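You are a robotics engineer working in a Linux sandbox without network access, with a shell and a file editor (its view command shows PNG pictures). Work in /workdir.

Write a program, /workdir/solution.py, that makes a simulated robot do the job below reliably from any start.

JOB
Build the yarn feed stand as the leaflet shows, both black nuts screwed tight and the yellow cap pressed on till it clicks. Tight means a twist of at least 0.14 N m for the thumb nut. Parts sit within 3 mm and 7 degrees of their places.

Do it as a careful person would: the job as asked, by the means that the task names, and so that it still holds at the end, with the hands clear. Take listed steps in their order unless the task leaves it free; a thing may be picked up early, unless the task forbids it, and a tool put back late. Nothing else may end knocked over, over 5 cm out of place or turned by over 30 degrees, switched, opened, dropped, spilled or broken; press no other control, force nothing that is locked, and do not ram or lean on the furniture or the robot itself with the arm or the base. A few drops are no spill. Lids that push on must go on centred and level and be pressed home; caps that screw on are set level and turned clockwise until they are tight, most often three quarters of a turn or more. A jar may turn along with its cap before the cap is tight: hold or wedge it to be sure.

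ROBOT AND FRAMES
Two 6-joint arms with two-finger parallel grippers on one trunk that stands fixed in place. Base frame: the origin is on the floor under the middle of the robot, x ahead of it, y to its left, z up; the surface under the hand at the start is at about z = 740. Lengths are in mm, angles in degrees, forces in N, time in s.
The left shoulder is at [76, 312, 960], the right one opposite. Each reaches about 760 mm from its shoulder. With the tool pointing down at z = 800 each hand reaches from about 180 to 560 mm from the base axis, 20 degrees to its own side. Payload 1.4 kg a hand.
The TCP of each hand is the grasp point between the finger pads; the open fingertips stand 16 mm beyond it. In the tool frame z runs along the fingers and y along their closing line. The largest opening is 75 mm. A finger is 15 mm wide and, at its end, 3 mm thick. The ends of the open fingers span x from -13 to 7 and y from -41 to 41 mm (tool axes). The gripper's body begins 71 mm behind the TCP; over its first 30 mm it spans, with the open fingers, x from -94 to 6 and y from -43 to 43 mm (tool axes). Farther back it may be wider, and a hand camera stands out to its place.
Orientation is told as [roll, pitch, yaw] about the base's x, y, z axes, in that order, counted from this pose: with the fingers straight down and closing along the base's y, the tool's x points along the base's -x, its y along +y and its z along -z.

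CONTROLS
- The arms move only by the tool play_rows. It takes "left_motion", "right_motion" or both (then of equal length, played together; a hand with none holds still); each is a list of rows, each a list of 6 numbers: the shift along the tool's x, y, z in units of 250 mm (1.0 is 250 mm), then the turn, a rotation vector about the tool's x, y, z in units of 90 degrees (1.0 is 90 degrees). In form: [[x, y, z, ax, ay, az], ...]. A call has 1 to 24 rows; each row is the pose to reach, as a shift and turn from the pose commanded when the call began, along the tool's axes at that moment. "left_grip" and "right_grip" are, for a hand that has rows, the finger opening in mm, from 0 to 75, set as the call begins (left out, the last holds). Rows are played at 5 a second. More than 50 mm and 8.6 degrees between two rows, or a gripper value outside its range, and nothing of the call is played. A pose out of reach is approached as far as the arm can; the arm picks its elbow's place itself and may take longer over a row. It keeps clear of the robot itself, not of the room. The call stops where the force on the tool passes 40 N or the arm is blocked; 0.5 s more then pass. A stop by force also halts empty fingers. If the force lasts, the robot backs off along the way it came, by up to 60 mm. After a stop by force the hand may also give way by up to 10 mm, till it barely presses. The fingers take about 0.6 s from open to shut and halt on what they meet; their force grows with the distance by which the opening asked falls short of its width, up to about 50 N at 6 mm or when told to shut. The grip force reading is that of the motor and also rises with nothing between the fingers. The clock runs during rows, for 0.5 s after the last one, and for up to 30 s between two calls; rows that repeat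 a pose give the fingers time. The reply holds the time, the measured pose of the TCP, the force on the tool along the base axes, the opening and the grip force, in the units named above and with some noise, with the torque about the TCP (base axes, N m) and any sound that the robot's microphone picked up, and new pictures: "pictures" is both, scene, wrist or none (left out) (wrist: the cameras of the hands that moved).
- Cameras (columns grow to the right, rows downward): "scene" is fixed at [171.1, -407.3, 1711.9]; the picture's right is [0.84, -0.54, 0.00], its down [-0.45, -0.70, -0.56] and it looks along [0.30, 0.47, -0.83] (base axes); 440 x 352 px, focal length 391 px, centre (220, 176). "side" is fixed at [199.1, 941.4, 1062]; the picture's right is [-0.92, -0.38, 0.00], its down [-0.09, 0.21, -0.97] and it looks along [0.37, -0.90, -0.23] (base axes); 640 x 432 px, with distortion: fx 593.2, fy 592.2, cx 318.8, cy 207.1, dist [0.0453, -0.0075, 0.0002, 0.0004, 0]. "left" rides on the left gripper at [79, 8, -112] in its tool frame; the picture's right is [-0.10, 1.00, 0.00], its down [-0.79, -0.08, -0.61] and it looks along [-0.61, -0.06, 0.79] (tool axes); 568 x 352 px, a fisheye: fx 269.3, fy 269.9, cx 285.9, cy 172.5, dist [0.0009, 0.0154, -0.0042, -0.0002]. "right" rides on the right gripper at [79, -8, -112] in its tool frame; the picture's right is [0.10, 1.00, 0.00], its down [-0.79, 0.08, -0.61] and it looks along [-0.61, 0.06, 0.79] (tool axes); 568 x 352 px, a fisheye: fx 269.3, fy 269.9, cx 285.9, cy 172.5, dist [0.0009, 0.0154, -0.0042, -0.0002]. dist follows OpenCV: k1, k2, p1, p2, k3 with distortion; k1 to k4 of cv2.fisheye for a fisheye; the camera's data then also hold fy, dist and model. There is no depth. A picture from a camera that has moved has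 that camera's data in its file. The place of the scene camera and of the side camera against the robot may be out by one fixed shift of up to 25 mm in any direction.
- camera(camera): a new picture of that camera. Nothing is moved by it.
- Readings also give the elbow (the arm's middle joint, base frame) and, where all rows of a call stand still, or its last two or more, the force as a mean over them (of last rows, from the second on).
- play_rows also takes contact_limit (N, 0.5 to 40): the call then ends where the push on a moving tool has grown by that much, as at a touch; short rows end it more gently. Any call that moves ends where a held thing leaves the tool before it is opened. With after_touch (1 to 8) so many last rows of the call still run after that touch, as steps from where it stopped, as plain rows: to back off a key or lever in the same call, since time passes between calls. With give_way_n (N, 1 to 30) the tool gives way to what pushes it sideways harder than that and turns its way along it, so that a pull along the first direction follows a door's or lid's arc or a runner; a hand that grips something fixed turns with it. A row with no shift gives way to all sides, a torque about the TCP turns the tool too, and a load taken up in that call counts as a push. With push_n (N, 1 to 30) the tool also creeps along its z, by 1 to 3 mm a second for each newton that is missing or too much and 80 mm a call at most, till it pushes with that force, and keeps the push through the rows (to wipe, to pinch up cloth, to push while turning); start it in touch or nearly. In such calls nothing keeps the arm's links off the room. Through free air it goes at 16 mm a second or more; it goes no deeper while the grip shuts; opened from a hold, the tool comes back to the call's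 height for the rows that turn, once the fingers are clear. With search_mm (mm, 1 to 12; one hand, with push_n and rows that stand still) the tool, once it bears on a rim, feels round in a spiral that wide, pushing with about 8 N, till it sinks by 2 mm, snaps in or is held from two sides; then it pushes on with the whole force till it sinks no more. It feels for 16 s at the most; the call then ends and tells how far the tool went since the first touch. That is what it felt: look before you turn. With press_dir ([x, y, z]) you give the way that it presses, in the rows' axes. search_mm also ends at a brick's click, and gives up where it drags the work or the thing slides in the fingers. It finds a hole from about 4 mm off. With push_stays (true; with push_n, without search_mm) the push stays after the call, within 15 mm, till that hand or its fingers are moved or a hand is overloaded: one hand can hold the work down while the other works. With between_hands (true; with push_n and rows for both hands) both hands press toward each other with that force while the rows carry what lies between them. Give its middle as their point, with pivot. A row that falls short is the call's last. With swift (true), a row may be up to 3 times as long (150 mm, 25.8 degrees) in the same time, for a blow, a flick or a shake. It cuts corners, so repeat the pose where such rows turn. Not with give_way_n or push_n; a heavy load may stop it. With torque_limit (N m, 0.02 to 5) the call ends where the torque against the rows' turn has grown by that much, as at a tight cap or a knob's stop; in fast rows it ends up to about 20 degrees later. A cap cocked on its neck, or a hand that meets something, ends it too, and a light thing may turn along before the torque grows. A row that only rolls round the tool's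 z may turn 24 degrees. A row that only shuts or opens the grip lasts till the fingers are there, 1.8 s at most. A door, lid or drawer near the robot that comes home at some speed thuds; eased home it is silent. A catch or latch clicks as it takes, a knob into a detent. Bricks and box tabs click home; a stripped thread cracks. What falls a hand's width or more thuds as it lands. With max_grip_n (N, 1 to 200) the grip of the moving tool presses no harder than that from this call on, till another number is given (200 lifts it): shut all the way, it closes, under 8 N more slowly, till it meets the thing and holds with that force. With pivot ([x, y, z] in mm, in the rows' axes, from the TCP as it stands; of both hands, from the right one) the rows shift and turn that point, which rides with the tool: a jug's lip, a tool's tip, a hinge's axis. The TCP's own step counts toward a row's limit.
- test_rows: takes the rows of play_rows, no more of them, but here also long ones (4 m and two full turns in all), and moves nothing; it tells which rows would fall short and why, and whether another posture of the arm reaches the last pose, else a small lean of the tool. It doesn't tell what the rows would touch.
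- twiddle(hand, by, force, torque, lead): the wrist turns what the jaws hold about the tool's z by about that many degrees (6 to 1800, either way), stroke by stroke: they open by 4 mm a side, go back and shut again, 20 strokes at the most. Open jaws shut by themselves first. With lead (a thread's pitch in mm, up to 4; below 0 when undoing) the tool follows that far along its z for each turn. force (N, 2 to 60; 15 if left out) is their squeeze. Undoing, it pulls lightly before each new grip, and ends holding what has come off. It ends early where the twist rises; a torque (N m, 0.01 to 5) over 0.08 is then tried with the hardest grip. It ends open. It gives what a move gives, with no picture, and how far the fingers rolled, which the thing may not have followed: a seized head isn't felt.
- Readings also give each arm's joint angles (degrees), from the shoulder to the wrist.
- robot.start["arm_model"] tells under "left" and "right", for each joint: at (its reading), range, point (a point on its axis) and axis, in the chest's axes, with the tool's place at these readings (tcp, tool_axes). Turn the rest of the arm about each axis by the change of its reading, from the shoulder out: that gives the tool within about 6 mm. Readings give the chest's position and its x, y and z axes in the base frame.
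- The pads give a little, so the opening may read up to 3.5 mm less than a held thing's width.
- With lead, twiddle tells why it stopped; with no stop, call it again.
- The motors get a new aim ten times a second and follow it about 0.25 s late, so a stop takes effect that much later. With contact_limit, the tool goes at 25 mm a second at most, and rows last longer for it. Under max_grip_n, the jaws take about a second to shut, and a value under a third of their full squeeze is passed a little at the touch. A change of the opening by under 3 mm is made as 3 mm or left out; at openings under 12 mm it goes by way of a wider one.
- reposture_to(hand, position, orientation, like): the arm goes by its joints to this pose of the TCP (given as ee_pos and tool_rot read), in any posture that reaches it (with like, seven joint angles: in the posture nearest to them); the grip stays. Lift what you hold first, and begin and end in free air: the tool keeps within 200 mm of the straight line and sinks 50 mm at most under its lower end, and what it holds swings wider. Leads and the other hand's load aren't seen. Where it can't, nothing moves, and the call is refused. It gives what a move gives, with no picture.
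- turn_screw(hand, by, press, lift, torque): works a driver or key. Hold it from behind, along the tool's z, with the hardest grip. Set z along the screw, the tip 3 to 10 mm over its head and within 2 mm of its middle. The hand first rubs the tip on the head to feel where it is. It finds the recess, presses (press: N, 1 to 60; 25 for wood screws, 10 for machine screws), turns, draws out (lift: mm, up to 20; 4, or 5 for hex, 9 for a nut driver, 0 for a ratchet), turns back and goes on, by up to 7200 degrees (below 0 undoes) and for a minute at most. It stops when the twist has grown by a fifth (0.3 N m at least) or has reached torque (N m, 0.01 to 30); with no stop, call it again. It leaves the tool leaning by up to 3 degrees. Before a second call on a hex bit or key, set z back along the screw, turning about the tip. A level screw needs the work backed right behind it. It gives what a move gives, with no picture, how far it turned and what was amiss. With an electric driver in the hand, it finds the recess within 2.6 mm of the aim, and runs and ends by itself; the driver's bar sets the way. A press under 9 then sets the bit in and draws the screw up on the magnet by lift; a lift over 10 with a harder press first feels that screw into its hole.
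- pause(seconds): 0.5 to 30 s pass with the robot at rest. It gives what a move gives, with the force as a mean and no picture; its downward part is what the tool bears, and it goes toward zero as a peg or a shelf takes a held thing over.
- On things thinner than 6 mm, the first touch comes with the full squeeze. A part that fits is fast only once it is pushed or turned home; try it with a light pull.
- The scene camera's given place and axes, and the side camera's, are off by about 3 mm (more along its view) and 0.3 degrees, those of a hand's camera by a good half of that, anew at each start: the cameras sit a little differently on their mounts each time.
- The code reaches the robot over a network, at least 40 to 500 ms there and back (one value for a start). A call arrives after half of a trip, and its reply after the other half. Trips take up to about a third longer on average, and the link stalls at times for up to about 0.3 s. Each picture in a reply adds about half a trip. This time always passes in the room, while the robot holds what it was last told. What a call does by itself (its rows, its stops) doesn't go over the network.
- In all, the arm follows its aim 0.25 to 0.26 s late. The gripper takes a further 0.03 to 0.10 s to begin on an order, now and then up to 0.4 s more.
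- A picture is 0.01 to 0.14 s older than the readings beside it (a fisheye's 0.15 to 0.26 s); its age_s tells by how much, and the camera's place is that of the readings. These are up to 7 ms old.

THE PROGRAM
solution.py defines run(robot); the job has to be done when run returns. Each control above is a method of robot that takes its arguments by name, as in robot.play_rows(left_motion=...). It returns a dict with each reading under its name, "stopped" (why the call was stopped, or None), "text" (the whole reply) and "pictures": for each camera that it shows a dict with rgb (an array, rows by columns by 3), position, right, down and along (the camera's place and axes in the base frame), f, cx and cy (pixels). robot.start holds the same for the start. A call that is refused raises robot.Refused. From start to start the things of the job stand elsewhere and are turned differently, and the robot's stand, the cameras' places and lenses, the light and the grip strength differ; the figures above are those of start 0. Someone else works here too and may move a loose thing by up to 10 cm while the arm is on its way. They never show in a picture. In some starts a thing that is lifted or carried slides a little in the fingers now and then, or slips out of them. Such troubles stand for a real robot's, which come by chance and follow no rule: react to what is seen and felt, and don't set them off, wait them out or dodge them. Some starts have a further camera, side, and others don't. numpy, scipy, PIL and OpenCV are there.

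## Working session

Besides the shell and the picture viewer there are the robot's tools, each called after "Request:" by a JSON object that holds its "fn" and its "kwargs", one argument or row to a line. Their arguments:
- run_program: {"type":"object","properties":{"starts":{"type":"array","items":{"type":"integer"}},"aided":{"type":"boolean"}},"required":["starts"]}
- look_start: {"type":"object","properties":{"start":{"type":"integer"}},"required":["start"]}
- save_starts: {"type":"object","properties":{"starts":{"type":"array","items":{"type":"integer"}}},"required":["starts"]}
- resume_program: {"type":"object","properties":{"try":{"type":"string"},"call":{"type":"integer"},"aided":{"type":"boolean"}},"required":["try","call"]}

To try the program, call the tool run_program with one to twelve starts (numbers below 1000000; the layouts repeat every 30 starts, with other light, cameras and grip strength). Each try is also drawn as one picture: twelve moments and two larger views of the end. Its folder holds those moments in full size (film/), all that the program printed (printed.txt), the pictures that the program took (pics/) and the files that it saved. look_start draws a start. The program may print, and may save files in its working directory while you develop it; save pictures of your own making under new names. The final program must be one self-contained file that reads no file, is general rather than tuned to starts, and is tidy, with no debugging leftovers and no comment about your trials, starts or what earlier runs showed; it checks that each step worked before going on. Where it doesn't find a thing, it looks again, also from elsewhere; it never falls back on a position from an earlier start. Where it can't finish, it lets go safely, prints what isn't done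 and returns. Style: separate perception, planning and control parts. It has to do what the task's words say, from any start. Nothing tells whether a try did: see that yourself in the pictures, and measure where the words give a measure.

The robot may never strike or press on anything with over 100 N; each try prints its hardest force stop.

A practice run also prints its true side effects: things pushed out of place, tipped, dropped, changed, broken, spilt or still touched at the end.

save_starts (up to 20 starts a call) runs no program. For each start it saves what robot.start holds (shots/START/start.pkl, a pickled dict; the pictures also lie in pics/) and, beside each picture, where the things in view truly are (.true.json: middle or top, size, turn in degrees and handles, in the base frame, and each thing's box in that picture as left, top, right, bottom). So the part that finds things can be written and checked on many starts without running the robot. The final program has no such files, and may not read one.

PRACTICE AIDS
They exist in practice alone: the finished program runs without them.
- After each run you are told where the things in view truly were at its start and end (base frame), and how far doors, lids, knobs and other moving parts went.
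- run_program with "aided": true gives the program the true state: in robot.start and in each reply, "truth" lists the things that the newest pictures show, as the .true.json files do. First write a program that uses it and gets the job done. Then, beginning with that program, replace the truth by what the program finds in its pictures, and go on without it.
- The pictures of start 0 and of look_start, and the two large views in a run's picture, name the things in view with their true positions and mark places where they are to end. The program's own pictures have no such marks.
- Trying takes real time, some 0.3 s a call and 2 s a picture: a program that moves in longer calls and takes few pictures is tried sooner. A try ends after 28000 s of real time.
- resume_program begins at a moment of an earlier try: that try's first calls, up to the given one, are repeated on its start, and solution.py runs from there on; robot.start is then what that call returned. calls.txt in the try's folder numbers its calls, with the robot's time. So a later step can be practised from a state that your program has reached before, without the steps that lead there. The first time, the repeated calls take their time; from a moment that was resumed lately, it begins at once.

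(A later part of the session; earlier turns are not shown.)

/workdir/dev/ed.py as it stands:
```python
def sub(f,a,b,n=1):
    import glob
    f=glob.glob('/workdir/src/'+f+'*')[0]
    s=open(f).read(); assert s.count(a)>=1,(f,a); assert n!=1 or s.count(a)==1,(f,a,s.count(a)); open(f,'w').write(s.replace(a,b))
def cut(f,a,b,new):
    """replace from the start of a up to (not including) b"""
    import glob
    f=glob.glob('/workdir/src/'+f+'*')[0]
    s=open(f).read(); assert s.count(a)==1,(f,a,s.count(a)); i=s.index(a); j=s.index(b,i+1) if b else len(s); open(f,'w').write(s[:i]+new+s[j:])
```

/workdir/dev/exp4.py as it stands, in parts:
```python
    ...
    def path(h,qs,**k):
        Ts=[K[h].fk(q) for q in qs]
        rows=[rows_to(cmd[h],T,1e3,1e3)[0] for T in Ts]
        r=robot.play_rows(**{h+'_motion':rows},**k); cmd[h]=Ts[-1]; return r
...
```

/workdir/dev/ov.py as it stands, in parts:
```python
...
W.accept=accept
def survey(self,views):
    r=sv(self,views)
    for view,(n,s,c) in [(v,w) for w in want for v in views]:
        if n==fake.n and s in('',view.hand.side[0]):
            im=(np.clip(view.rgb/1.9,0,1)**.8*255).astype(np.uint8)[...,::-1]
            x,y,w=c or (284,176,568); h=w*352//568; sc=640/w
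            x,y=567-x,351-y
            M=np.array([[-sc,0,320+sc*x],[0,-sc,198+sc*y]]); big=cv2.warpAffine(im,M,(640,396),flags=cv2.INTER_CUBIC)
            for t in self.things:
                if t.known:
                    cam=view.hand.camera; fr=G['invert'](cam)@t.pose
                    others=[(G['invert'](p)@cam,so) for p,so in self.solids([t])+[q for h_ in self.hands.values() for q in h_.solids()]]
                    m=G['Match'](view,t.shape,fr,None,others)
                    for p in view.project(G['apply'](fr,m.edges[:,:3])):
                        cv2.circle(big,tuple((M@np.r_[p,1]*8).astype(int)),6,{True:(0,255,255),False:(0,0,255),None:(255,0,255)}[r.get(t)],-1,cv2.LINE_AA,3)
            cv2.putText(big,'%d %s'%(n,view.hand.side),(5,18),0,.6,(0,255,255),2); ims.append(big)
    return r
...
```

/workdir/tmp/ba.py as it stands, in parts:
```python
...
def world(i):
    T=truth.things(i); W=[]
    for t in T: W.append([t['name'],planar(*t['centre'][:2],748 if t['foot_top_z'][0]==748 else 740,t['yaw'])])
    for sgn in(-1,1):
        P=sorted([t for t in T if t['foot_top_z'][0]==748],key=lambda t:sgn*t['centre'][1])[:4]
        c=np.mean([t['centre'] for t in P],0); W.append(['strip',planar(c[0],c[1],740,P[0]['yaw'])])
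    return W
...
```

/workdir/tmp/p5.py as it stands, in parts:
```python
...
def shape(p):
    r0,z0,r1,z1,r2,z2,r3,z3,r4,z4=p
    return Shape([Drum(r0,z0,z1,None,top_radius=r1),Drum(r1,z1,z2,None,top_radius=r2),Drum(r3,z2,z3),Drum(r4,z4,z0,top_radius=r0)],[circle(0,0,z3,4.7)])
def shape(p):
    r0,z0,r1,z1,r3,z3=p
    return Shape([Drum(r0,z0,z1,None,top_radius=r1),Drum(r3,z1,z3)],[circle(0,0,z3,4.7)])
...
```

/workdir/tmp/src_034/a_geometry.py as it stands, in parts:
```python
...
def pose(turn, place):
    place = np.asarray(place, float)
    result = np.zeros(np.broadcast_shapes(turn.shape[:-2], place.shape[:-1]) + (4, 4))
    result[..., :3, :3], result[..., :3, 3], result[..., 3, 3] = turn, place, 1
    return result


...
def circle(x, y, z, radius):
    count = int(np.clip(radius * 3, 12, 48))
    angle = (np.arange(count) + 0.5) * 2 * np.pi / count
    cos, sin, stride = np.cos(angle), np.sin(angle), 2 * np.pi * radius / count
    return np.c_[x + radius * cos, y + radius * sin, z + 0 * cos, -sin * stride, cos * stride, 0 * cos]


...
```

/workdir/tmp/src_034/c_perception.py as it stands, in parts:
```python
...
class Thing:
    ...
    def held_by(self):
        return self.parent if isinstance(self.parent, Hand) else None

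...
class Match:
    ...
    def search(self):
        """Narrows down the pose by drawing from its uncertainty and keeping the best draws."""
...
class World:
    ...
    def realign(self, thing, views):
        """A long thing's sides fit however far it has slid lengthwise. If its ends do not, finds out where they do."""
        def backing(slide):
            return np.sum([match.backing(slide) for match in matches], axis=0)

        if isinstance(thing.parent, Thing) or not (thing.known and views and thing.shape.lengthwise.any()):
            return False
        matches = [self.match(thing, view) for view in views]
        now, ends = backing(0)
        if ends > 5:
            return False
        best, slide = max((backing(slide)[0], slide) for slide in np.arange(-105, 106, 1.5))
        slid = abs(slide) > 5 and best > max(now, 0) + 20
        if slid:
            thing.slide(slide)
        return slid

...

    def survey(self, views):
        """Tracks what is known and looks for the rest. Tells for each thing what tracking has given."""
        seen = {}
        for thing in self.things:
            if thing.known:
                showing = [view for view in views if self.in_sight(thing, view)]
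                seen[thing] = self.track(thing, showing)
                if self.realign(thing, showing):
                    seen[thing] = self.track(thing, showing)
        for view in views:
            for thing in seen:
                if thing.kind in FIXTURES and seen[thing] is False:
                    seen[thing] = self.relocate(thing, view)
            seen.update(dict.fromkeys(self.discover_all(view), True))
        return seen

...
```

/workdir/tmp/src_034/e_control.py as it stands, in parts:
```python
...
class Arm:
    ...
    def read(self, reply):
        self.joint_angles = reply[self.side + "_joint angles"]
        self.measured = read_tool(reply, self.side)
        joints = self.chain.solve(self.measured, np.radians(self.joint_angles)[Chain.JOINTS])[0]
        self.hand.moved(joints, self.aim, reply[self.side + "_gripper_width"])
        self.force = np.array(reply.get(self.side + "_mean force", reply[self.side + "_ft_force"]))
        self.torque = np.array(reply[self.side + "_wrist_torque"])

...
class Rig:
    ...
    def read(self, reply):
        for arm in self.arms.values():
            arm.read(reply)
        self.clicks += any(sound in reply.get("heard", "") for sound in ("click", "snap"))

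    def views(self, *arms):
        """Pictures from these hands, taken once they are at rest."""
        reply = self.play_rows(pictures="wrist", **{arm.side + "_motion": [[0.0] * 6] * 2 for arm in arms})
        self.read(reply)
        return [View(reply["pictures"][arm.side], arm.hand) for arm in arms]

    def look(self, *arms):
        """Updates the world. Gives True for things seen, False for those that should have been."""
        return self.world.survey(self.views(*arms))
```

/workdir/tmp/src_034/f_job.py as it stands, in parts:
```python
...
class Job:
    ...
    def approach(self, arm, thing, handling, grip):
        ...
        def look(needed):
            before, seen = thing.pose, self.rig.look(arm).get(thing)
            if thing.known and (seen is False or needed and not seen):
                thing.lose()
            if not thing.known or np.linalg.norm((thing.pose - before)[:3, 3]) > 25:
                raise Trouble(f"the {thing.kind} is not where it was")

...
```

View /workdir/runs/034_start1037/film.png

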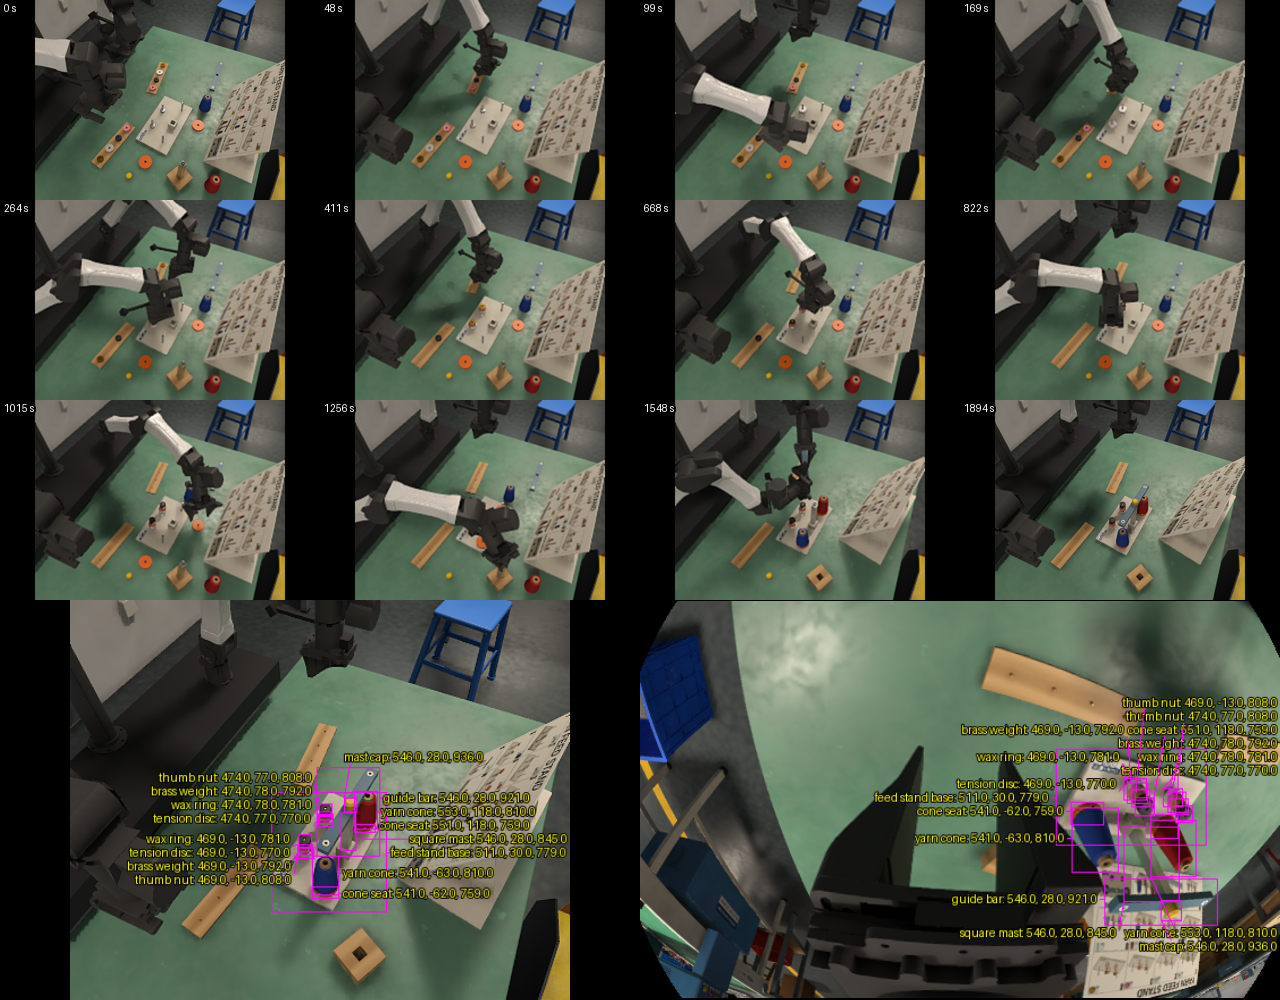

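```bash
cd /workdir && ls runs/034_start1032/*.pkl runs/034_start1033/*.pkl runs/034_start1040/*.pkl | tr '\n' ' ' | sed 's/runs.034_start//g'; (timeout 500 python3 dev/ov.py 034_start1033 $(ls runs/034_start1033/ck_*.pkl | sed 's/.*ck_//;s/.pkl//' | sort -n | awk '$1<90' | tail -1) 90 112 114 123 | grep "bar")
```

```text
1032/ck_111.pkl 1032/ck_135.pkl 1032/ck_14.pkl 1032/ck_161.pkl 1032/ck_277.pkl 1032/ck_37.pkl 1032/ck_385.pkl 1032/ck_413.pkl 1032/ck_441.pkl 1032/ck_470.pkl 1032/ck_497.pkl 1032/ck_531.pkl 1032/ck_565.pkl 1032/ck_603.pkl 1032/ck_62.pkl 1032/ck_625.pkl 1032/ck_87.pkl 1032/log.pkl 1033/ck_108.pkl 1033/ck_132.pkl 1033/ck_14.pkl 1033/ck_157.pkl 1033/ck_256.pkl 1033/ck_36.pkl 1033/ck_368.pkl 1033/ck_394.pkl 1033/ck_427.pkl 1033/ck_450.pkl 1033/ck_477.pkl 1033/ck_511.pkl 1033/ck_547.pkl 1033/ck_559.pkl 1033/ck_578.pkl 1033/ck_60.pkl 1033/ck_84.pkl 1033/log.pkl 1040/ck_109.pkl 1040/ck_133.pkl 1040/ck_14.pkl 1040/ck_156.pkl 1040/ck_284.pkl 1040/ck_37.pkl 1040/ck_405.pkl 1040/ck_443.pkl 1040/ck_473.pkl 1040/ck_501.pkl 1040/ck_526.pkl 1040/ck_558.pkl 1040/ck_593.pkl 1040/ck_609.pkl 1040/ck_61.pkl 1040/ck_629.pkl 1040/ck_85.pkl 1040/log.pkl 112 left guide bar share 0.72 0.67 len 264 sur 8 moved [ 0. -0. -0.  0.  0. -0.]
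112 left guide bar share 0.96 0.69 len 256 sur 6 moved [-0.9  0.1 -0.   0.   0.   0.3]
123 left guide bar share 0.90 0.86 len 131 sur 1 moved [ 0.5 -0.4 -0.   0.   0.  -0.6]
123 right guide bar share 0.95 0.83 len 101 sur 0 moved [-0.   0.4 -0.   0.   0.   0.3]
```

View /workdir/tmp/m.png

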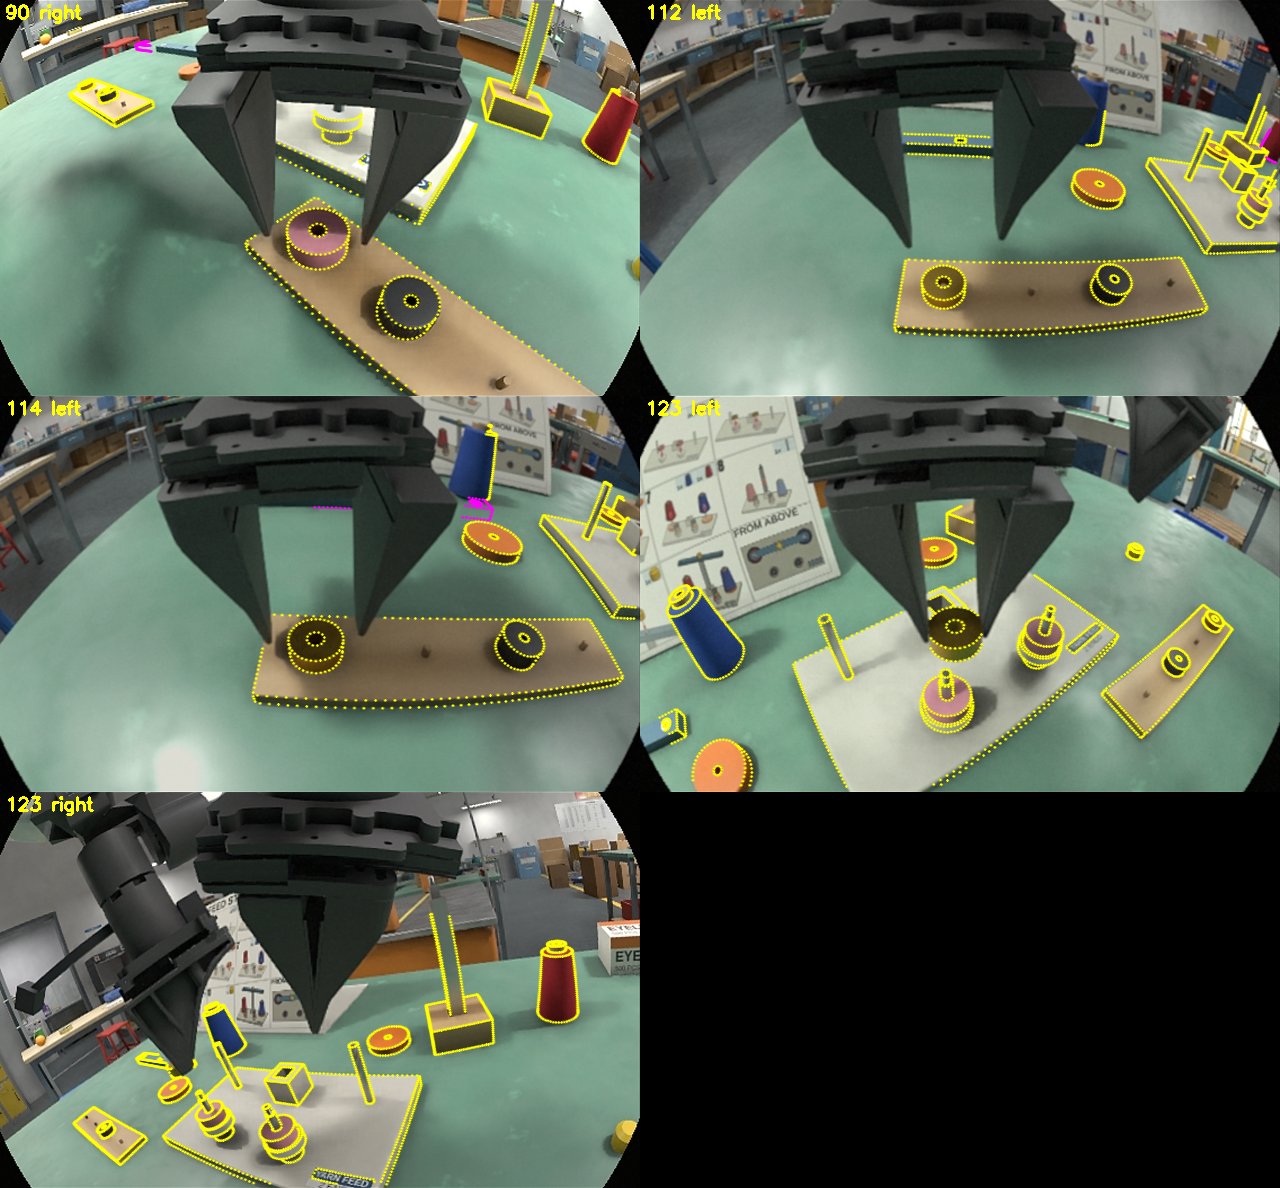

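```bash
cd /workdir && cat > tmp/e2.py <<'EOF'
import sys
sys.path.insert(0, "dev")
from ed import sub, cut
sub("c", '''        if isinstance(thing.parent, Thing) or not (thing.known and views and thing.shape.lengthwise.any()):
            return False
''', '''        stands = not thing.held_by() and abs(thing.pose[2, :3] @ thing.shape.lengthwise) > 0.7
        if stands or not (thing.known and views and thing.shape.lengthwise.any()):
            return False
''')
sub("c", '''    def survey(self, views):
''', '''    def survey(self, views, at_hand=None):
''')
sub("c", '''                if self.realign(thing, showing):
''', '''                if (thing is at_hand or thing.held_by()) and self.realign(thing, showing):
''')
sub("e", '''    def look(self, *arms):
''', '''    def look(self, *arms, at_hand=None):
''')
sub("e", '''self.world.survey(self.views(*arms))''', '''self.world.survey(self.views(*arms), at_hand)''')
sub("f", '''self.rig.look(arm).get(thing)
            if thing.known and (seen is False''', '''self.rig.look(arm, at_hand=thing).get(thing)
            if thing.known and (seen is False''')
EOF
python3 tmp/e2.py; sed -i 's/^def survey(self,views):/def survey(self,views,*more):/; s/    r=sv(self,views)$/    r=sv(self,views,*more)/' dev/ov.py; grep -n "survey\|def look\|\.look *=" dev/mock.py | head; awk -F'[][ ]' '$2>=392 && $2<=412' runs/034_start1037/notes.txt | cut -c1-160; echo; awk -F'[][ ]' '$2>=462 && $2<=505' runs/034_start1037/notes.txt | cut -c1-160
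```

```text
32:Rig.look=lambda self,*a:{t:True for t in self.world.things if t.known}
[395 1020] take cone seat [-19.26   8.53 -20.05]
[397 1026] LOST blue cone [625. 191. 740.]
[397 1026] take cone seat [-14.74   4.59 -13.64]
[399 1031] take cone seat [-14.64   2.52 -12.76]
[401 1036] take cone seat [-14.96   0.96 -13.56]
[404 1045]   shut True 0.0 [24.27 -3.24 32.3 ]
[404 1045] TROUBLE the fingers did not get the cone seat
[408 1052] taker [np.float64(0.6)]
[408 1052] plan left cone seat 40

[462 1198]    lower [-0.7  -0.61 -0.75] [1.86 0.73 6.69]
[466 1205] confirm True [ 0.69 -0.17  0.05] 0.5
[466 1205] checkpoint red cone right
[466 1205] taker [np.float64(inf), np.float64(inf), np.float64(inf), np.float64(inf)]
[466 1205] taker [np.float64(inf), np.float64(inf), np.float64(inf), np.float64(inf)]
[466 1205] taker [np.float64(inf), np.float64(inf), np.float64(4.2), np.float64(inf)]
[466 1205] taker [np.float64(inf), np.float64(inf), np.float64(4.2), np.float64(inf)]
[466 1205] taker [np.float64(inf), np.float64(inf), np.float64(4.2), np.float64(inf)]
[466 1205] taker [np.float64(inf), np.float64(inf), np.float64(4.2), np.float64(inf)]
[466 1205] taker [np.float64(inf), np.float64(inf), np.float64(4.2), np.float64(inf)]
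[466 1205] taker [np.float64(2.0)]
[466 1205] aside mast [ 600. -300.  740.]
[466 1205] taker [np.float64(2.0)]
[466 1205] plan right mast 45
[472 1233] take mast [ 1.88 -1.62  1.43]
[474 1238] take mast [ 1.22 -1.69  1.34]
[476 1244] take mast [ 0.21 -0.51  1.94]
[478 1249] take mast [ 1.18 -1.84  1.03]
[480 1252]   shut True 17.6 [83.19  0.24 85.44]
[481 1254]   lifted [ 1.18 -0.04 11.09] [-0.2  -0.32  0.09]
[482 1256]   lifted [ 0.28  0.25 21.18] [-0.21 -0.38 -0.07]
[483 1258]   lifted [-0.18 -1.02 38.54] [ 0.08 -0.02 -0.37]
[485 1263] held mast True True [83.07  0.31 85.5 ] 17.6 1.36
[487 1271] set down [-0.87 -2.65  0.62] 0.5
[491 1277] taker [np.float64(inf), np.float64(inf), np.float64(4.3), np.float64(inf)]
[491 1277] plan right red cone 68
[497 1297] take red cone [ 4.55 -2.02  0.93]
[499 1302] take red cone [ 4.22 -2.12  0.4 ]
[501 1307] take red cone [ 1.68 -1.58 -0.13]
[503 1312] take red cone [-0.72 -1.62  0.2 ]
[505 1316]   shut True 21.8 [86.    1.14 42.34]
```

```bash
cd /workdir && awk '/checkpoint cap right/,0' runs/034_start1037/notes.txt | cut -c1-150
```

```text
[617 1599] checkpoint cap right
[617 1599] taker [np.float64(0.5)]
[617 1599] plan right cap 40
[623 1618] take cap [-5.23  0.01 -0.39]
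[625 1623] take cap [-3.82 -0.8   0.1 ]
[627 1629] take cap [-1.92 -1.5   0.06]
[629 1634] take cap [-0.9  -1.39  0.67]
[631 1638]   shut True 21.1 [ 9.32  0.19 18.47]
[633 1642]   lifted [-0.57 -0.33 20.02] [ 0.13  0.03 -0.03]
[636 1651] held cap True True [ 9.29  0.12 18.98] 21.1 0.53
[638 1657] held cap True True [ 9.39  0.09 18.84] 21.1 0.39
[638 1657] checkpoint cap held
[639 1662]    entered? [-0.65  1.95] -0.3 -0.3 [0.4 0.2 1.8]
[640 1667]    entered? [-2.42  3.4 ] -0.3 -0.3 [2.5 1.6 5.5]
[641 1673]    entered? [-3.6   3.72] -0.2 -0.2 [0.7 0.2 4.2]
[643 1678] held cap True True [ 9.38  0.06 18.71] 21.1 0.41
[644 1682]    entered? [0.67 1.05] -0.1 -0.1 [-4.1 -3.2 -0.9]
[645 1688]    entered? [-2.12  0.89] 0.2 0.2 [-2.2 -1.1  2.9]
[646 1694]    entered? [-4.55  2.75] -0.3 -0.3 [-0.1  0.6  3.3]
[649 1700] held cap True True [ 9.06  0.05 18.75] 21.1 0.35
[650 1705]    entered? [0.93 0.1 ] -0.0 -0.0 [-0.8 -0.5  0.5]
[651 1711]    entered? [-0.37 -0.18] 0.3 0.3 [-1.9 -0.5  1.9]
[652 1716]    entered? [-0.42  0.92] 0.5 0.5 [-2.7 -1.4  1.9]
[654 1721] held cap True True [ 8.89  0.04 18.92] 21.1 0.36
[655 1726]    entered? [-2.35 -0.42] -0.1 -0.1 [-0.8 -0.1  1.2]
[656 1731]    entered? [-3.16 -1.05] 0.5 0.5 [-1.7 -0.8  2. ]
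[657 1737]    entered? [-2.69  0.61] 0.8 0.8 [-3.8 -1.9  1. ]
[660 1744] held cap True True [ 8.88  0.04 18.59] 21.1 0.4
[661 1749]    entered? [ 0.38 -0.5 ] -0.0 -0.0 [-2.1 -0.8  0.7]
[662 1754]    entered? [-0.04 -0.08] 0.5 0.5 [-3.6 -1.8  1.5]
[663 1760]    entered? [-0.05  0.19] 0.5 0.5 [-3.5 -2.7  0.3]
[665 1765] held cap True True [ 8.74  0.07 18.59] 21.1 0.42
[666 1769]    entered? [-0.38 -2.58] -0.1 -0.1 [-3.7 -2.5 -1.8]
[667 1775]    entered? [-2.4  -2.07] 0.7 0.7 [-3.5 -2.6  0.7]
[668 1781]    entered? [-2.38  2.78] 0.1 0.1 [0.2 0.6 4.1]
[671 1788] held cap True True [ 8.8   0.08 18.41] 21.1 0.35
[672 1793]    entered? [-0.07  1.35] -0.1 -0.1 [1.2 1.2 2. ]
[673 1798]    entered? [-1.16  1.87] 0.4 0.4 [-1.6 -1.3  2.4]
[674 1804]    entered? [-2.72  2.72] 0.5 0.5 [-2.4 -1.   1.7]
[676 1809] held cap True True [ 8.73  0.12 18.3 ] 21.1 0.34
[677 1814]    entered? [1.78 1.07] -0.5 -0.5 [1.9 2.1 1.1]
[678 1819]    entered? [0.88 1.56] 0.3 0.3 [-0.9 -0.6  3.6]
[679 1825]    entered? [0.27 3.36] -0.2 -0.2 [1.3 1.6 4.4]
[682 1832] held cap True True [ 8.59  0.09 18.26] 21.1 0.34
[683 1836]    entered? [ 0.08 -0.1 ] -0.1 -0.1 [0.8 0.4 1.6]
[684 1842]    entered? [ 0.26 -0.37] 0.4 0.4 [-2.1 -0.2  1.9]
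[685 1848]    entered? [-2.42 -1.34] 0.7 0.7 [-4.3 -3.   0.8]
[687 1853] held cap True True [ 8.37  0.06 18.18] 21.1 0.33
[688 1857]    entered? [0.49 1.62] 0.1 0.1 [-0.1  0.   1.1]
[689 1863]    entered? [-0.37  3.26] 0.3 0.3 [0.4 1.8 4.1]
[690 1868]    entered? [0.94 3.42] 7.4 7.4 [3.1 1.8 3.9]
[692 1871]   press 4 [-0.3 -0.1  5.4] [ 0.02  0.02 -0.01]
[693 1873]   press 6 [-3.3 -2.1  7. ] [-0.02 -0.02  0.01]
[694 1874]   press 8 [-1.7 -0.6  9.4] [-0.03  0.03  0.  ]
[695 1876]   press 10 [ 0.7  0.5 13.9] [-0.07  0.06  0.01]
[696 1877] HEARD snap
[696 1877]   press 12 [ 0.3  2.1 16.4] [-0.07  0.16 -0.05]
[701 1886] confirm True [ 0.09 -0.11  1.6 ] 0.7
[701 1886] DONE
```

```bash
cd /workdir && (timeout 550 python3 dev/ov.py 034_start1037 638 649 660 682 | grep "cap\|mast\|bar")
```

```text
649 left guide bar share 0.93 0.78 len 602 sur 12 moved [ 0.   0.3 -0.1 -0.1 -0.  -0.4]
649 right guide bar share 0.94 0.67 len 805 sur 7 moved [-0.3 -0.5  0.2  0.1 -0.   0.3]
649 left cap share 0.96 1.00 len 48 sur 0 moved [ 0.2  0.   0.1  0.  -0.1  0. ]
649 right cap share 0.89 0.89 len 203 sur 1 moved [ 0.   0.   0.1  0.  -0.4  0. ]
649 left mast share 0.85 0.50 len 316 sur 0 moved [ 0. -0.  0. -0. -0. -0.]
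649 right mast share 0.96 0.50 len 223 sur 1 moved [-0. -0.  0.  0.  0.  0.]
660 left guide bar share 0.95 0.89 len 702 sur 6 moved [ 0.1  0.2  0.1 -0.  -0.  -0.1]
660 right guide bar share 0.95 0.73 len 802 sur 4 moved [ 0.2 -0.2  0.   0.1  0.1  0.2]
660 left cap share 0.94 0.50 len 34 sur 1 moved [-0.2 -0.1  0.1 -0.1  0.3  0. ]
660 right cap share 0.88 0.88 len 203 sur 1 moved [ 0.   0.   0.1  0.1 -0.7 -0. ]
660 left mast share 0.92 0.50 len 250 sur 1 moved [ 0.  0. -0. -0. -0. -0.]
660 right mast share 0.94 0.50 len 227 sur 1 moved [-0. -0.  0. -0.  0. -0.]
682 left guide bar share 0.86 0.83 len 706 sur 8 moved [ 0.4  0.4  0.  -0.2  0.1 -0.2]
682 right guide bar share 0.89 0.72 len 792 sur 2 moved [ 0.  -0.2  0.   0.1  0.   0.1]
682 left cap share 0.95 0.50 len 52 sur 1 moved [ 0.2  0.   0.2 -0.2  0.7  0. ]
682 right cap share 0.94 0.81 len 206 sur 1 moved [ 0.1 -0.  -0.1  0.2 -1.  -0. ]
682 left mast share 0.85 0.50 len 263 sur 1 moved [ 0. -0.  0. -0.  0.  0.]
682 right mast share 0.95 0.50 len 232 sur 2 moved [-0. -0. -0.  0.  0.  0.]
```

View /workdir/tmp/m.png

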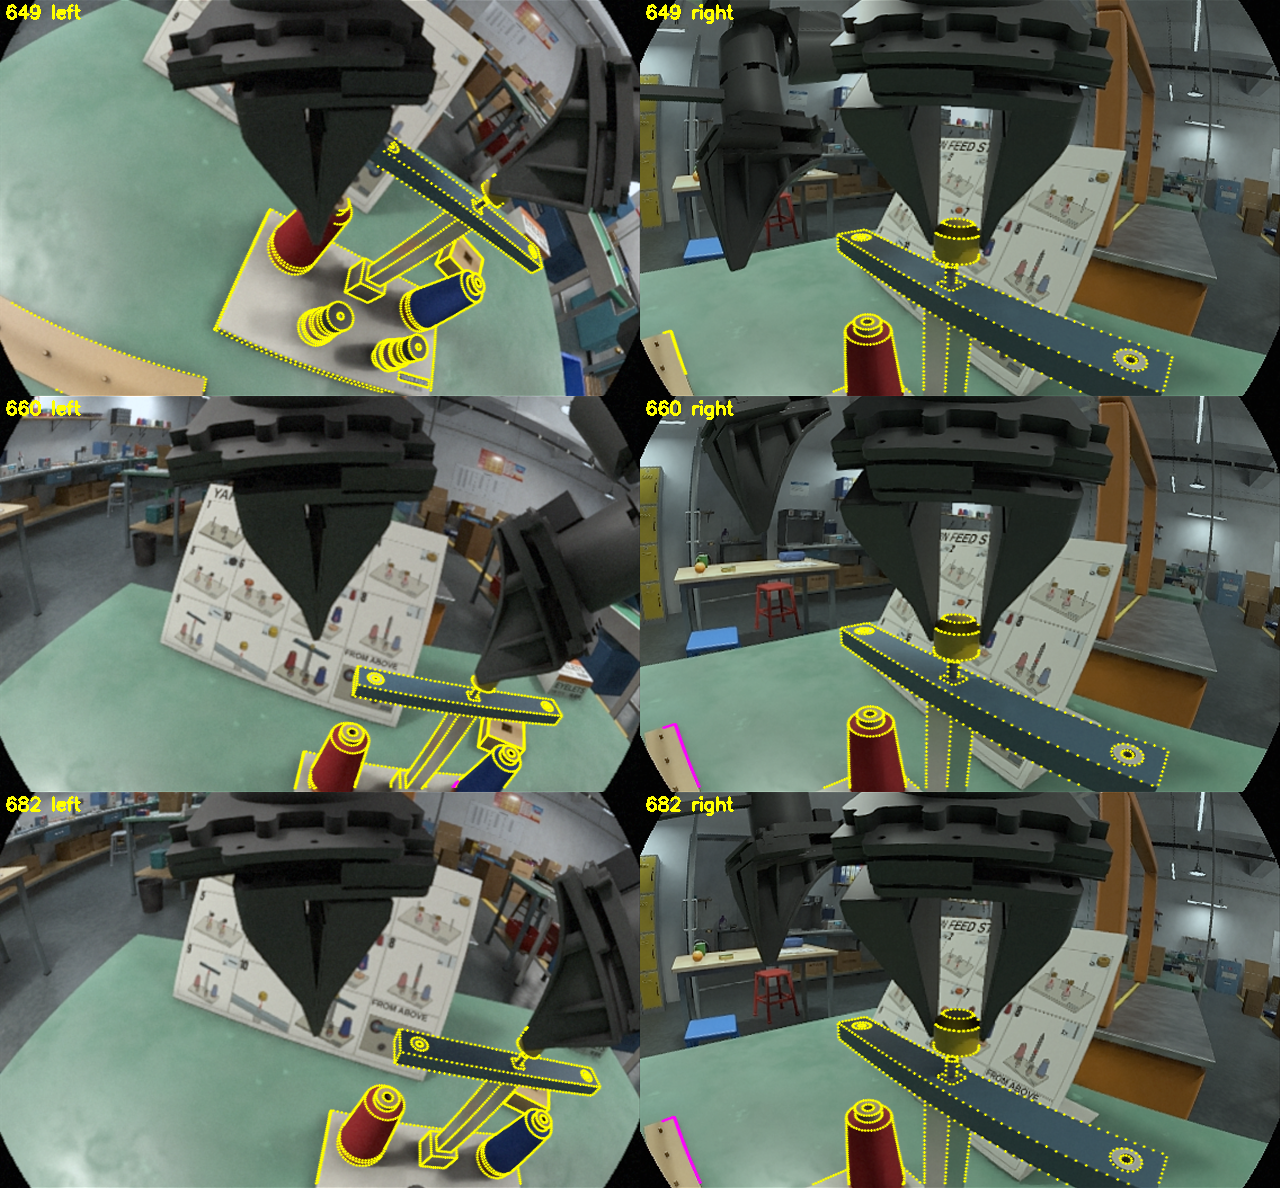

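```bash
cd /workdir && (timeout 550 python3 dev/ov.py 034_start1037 638 643:r@277,215,120 682:r@277,222,120 660:l@421,255,100 682:l@465,225,100 687:r@277,222,120 687:l@465,225,100 >/dev/null)
```

```text
(no output)
```

View /workdir/tmp/m.png

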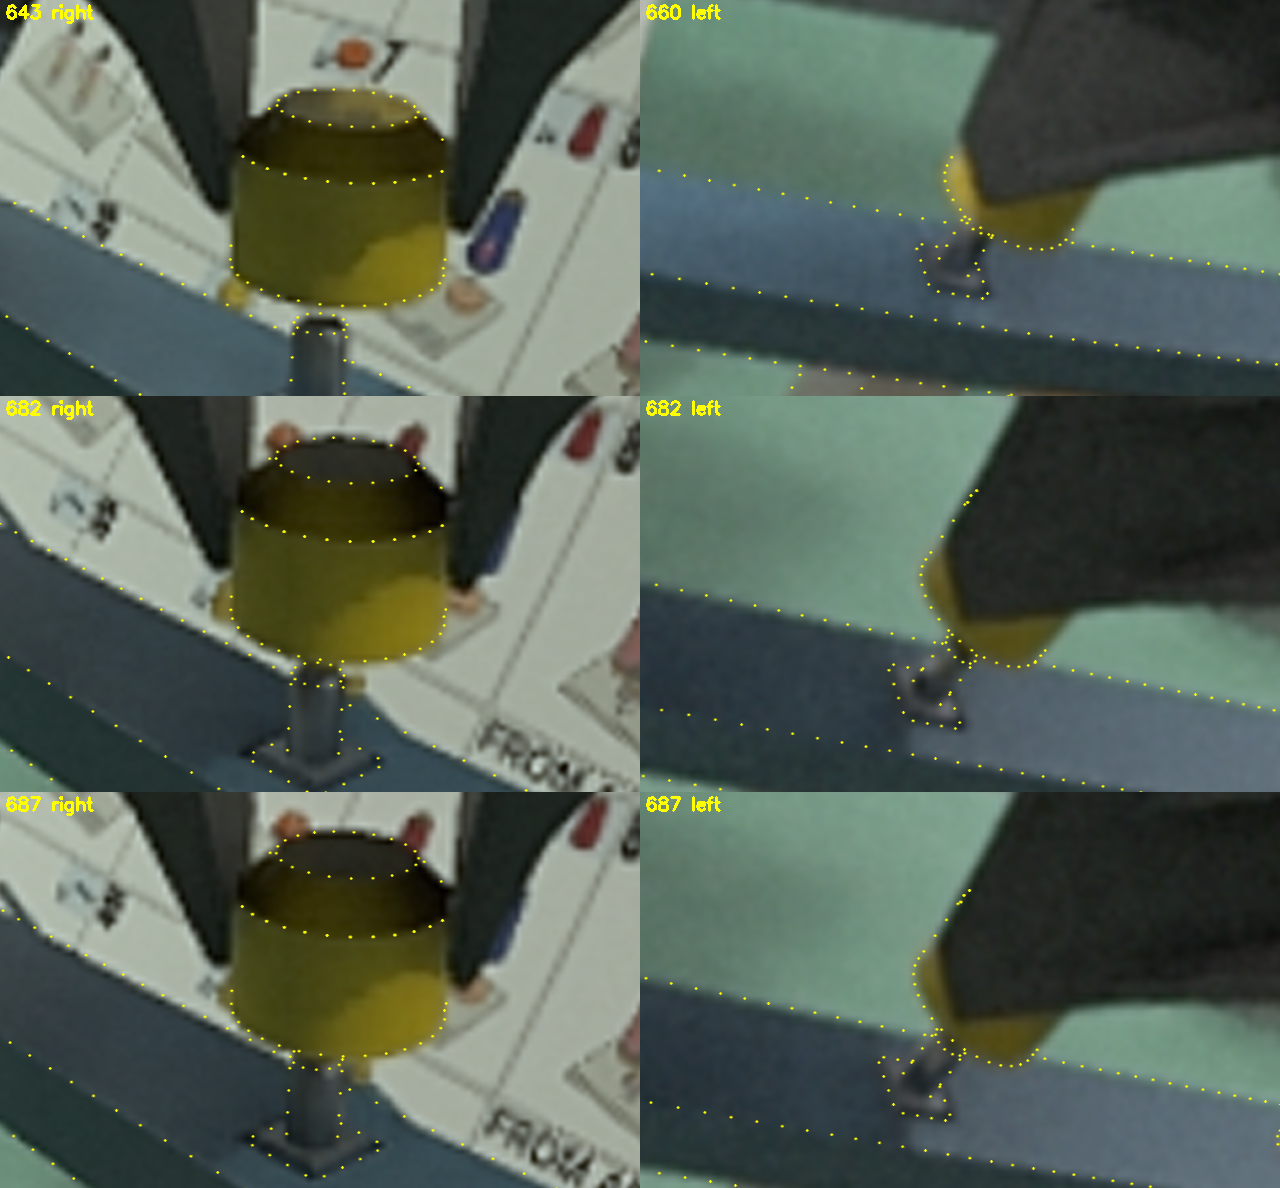

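```bash
cd /workdir && cat > tmp/capst.py <<'EOF'
import glob,re,numpy as np
import sys
rows=[];tot=[]
for f in sorted(glob.glob('runs/0*/notes.txt')):
    r=int(f[5:8])
    if r<int(sys.argv[1]): continue
    t=open(f,errors='ignore').read()
    for part in t.split('checkpoint %s held'%sys.argv[2])[1:]:
        part=part.split('checkpoint')[0]
        k=0;n=0
        for l in part.split('\n'):
            if 'held ' in l: k=0
            m=re.search(r'entered\? \[\s*(\S+)\s+(\S+)\s*\] (\S+) (\S+)',l)
            if m:
                rows.append((r,k,*map(float,m.groups()))); k+=1;n+=1
        tot.append(n)
a=np.array(rows); np.set_printoptions(precision=2,suppress=True,linewidth=160)
print(len(tot),sorted(tot))
for k in range(3):
    s=a[a[:,1]==k]; ok=s[:,5]>3
    print(k,len(s),'ok',ok.mean().round(2),'ok mean',s[ok,2:4].mean(0),'sd',s[ok,2:4].std(0),'fail mean',s[~ok,2:4].mean(0),s[~ok,2:4].std(0))
s=a[a[:,1]==0]; ok=s[:,5]>3
import cv2
im=np.full((600,1200,3),255,np.uint8)
for j,(s,) in enumerate(((a[a[:,1]==0],),(a[a[:,1]>0],))):
  for rr in (1,2,3): cv2.circle(im,(300+600*j,300),rr*60,(200,200,200),1)
  for p in s: cv2.circle(im,(int(300+600*j+60*p[2]),int(300-60*p[3])),4,(0,160,0) if p[5]>3 else (0,0,255),-1)
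cv2.imwrite('tmp/m.png',im)
EOF
python3 tmp/capst.py 24 cap; grep -n "cap\|PIN_\|TENON" src/b_models.py
```

```text
78 [0, 0, 0, 0, 0, 0, 0, 0, 0, 0, 0, 0, 1, 1, 1, 1, 1, 1, 1, 1, 1, 2, 2, 2, 2, 2, 2, 2, 2, 2, 2, 2, 2, 2, 2, 2, 2, 2, 2, 2, 2, 3, 3, 3, 3, 3, 3, 3, 3, 3, 3, 3, 3, 3, 4, 5, 6, 6, 6, 6, 6, 6, 6, 7, 8, 9, 12, 15, 15, 17, 17, 20, 20, 21, 21, 24, 30, 36]
0 153 ok 0.07 ok mean [0.13 0.61] sd [0.88 1.26] fail mean [-0.03  1.43] [1.1  1.49]
1 142 ok 0.18 ok mean [ 0.1  -0.21] sd [1.24 1.75] fail mean [-1.34  1.7 ] [1.65 1.96]
2 116 ok 0.24 ok mean [-0.3  -0.56] sd [2.25 2.  ] fail mean [-2.05  2.72] [2.05 2.53]
83:MAST_SHOULDER, TENON_TOP, PIN_TOP, MAST_IN_BLOCK = 159.1, 172.2, 182.7, 6.0
108:    "mast": Shape([Box(9, 9, 0, MAST_SHOULDER), Box(4.8, 4.8, MAST_SHOULDER, TENON_TOP),
109:                   Drum(2.7, TENON_TOP, PIN_TOP)], period=np.pi / 2),
113:    "cap": Shape([Drum(10.9, 0, 12.3, "yellow"), Drum(10.9, 12.3, 16.6, "yellow", top_radius=7)], topple=90 * DEG),
118:       "cap": 1, "wax ring": 2, "tension disc": 2, "thumb nut": 2, "brass weight": 2, "mast": 1}
```

View /workdir/tmp/m.png

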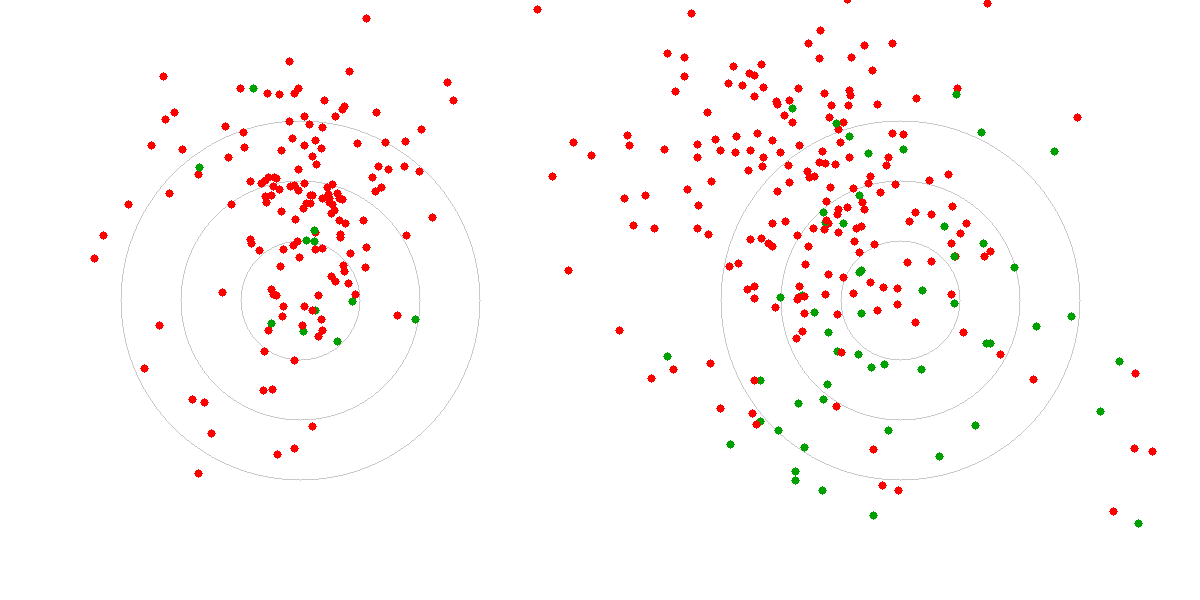

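```bash
cd /workdir && awk -F'[][ ]' '$2>=380 && $2<=420' runs/034_start1037/notes.txt | cut -c1-140; ls runs/034_start1037/*.pkl | sed 's/.*ck_//' | tr '\n' ' '; (timeout 550 python3 dev/ov.py 034_start1037 $(ls runs/034_start1037/ck_*.pkl | sed 's/.*ck_//;s/.pkl//' | sort -n | awk '$1<392' | tail -1) 393 395 397 401 408 412 | grep "cone")
```

```text
[386 997]   tighten [0.13 0.24 0.24 0.29 0.27 0.28 0.29 0.3 ]
[389 1002] confirm True [ 0.02 -0.01 -0.25] 1.5
[389 1002] checkpoint cone seat left
[389 1002] taker [np.float64(0.6)]
[389 1002] plan left cone seat 35
[395 1020] take cone seat [-19.26   8.53 -20.05]
[397 1026] LOST blue cone [625. 191. 740.]
[397 1026] take cone seat [-14.74   4.59 -13.64]
[399 1031] take cone seat [-14.64   2.52 -12.76]
[401 1036] take cone seat [-14.96   0.96 -13.56]
[404 1045]   shut True 0.0 [24.27 -3.24 32.3 ]
[404 1045] TROUBLE the fingers did not get the cone seat
[408 1052] taker [np.float64(0.6)]
[408 1052] plan left cone seat 40
[413 1062] take cone seat [ 3.17 -2.14  0.83]
[415 1068] take cone seat [ 1.72 -1.43  0.74]
[418 1075]   shut True 53.0 [ 6.05 -0.24 15.15]
108.pkl 134.pkl 14.pkl 158.pkl 286.pkl 37.pkl 389.pkl 436.pkl 466.pkl 521.pkl 545.pkl 576.pkl 608.pkl 61.pkl 617.pkl 638.pkl 84.pkl runs/034_start1037/log.pkl 393 left red cone share 0.74 0.93 len 251 sur 4 moved [-0.1 -0.   0.   0.   0.   0. ]
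393 left cone seat share 0.90 1.00 len 131 sur 2 moved [ 0. -0. -0.  0.  0.  0.]
393 left cone seat share 0.84 1.00 len 329 sur 2 moved [ 0. -0. -0.  0.  0.  0.]
395 left red cone share 0.68 0.88 len 199 sur 2 moved [-0. -0.  0.  0.  0.  0.]
395 left cone seat share 0.99 0.96 len 92 sur 2 moved [ 0. -0.  0.  0.  0.  0.]
395 left cone seat share 0.75 1.00 len 337 sur 3 moved [ 0.  -0.1  0.   0.   0.   0. ]
397 left red cone share 0.72 0.89 len 155 sur 3 moved [-0.1 -0.   0.   0.   0.   0. ]
397 left cone seat share 0.97 0.97 len 99 sur 2 moved [ 0. -0. -0.  0.  0.  0.]
397 left cone seat share 0.76 0.98 len 336 sur 3 moved [-0. -0.  0.  0.  0.  0.]
401 left red cone share 0.68 0.92 len 165 sur 2 moved [-0.  0.  0.  0.  0.  0.]
401 left cone seat share 1.00 0.99 len 104 sur 2 moved [ 0. -0. -0.  0.  0.  0.]
401 left cone seat share 0.79 0.98 len 333 sur 1 moved [-0. -0.  0.  0.  0.  0.]
cone seat: the fingers did not get the cone seat
```

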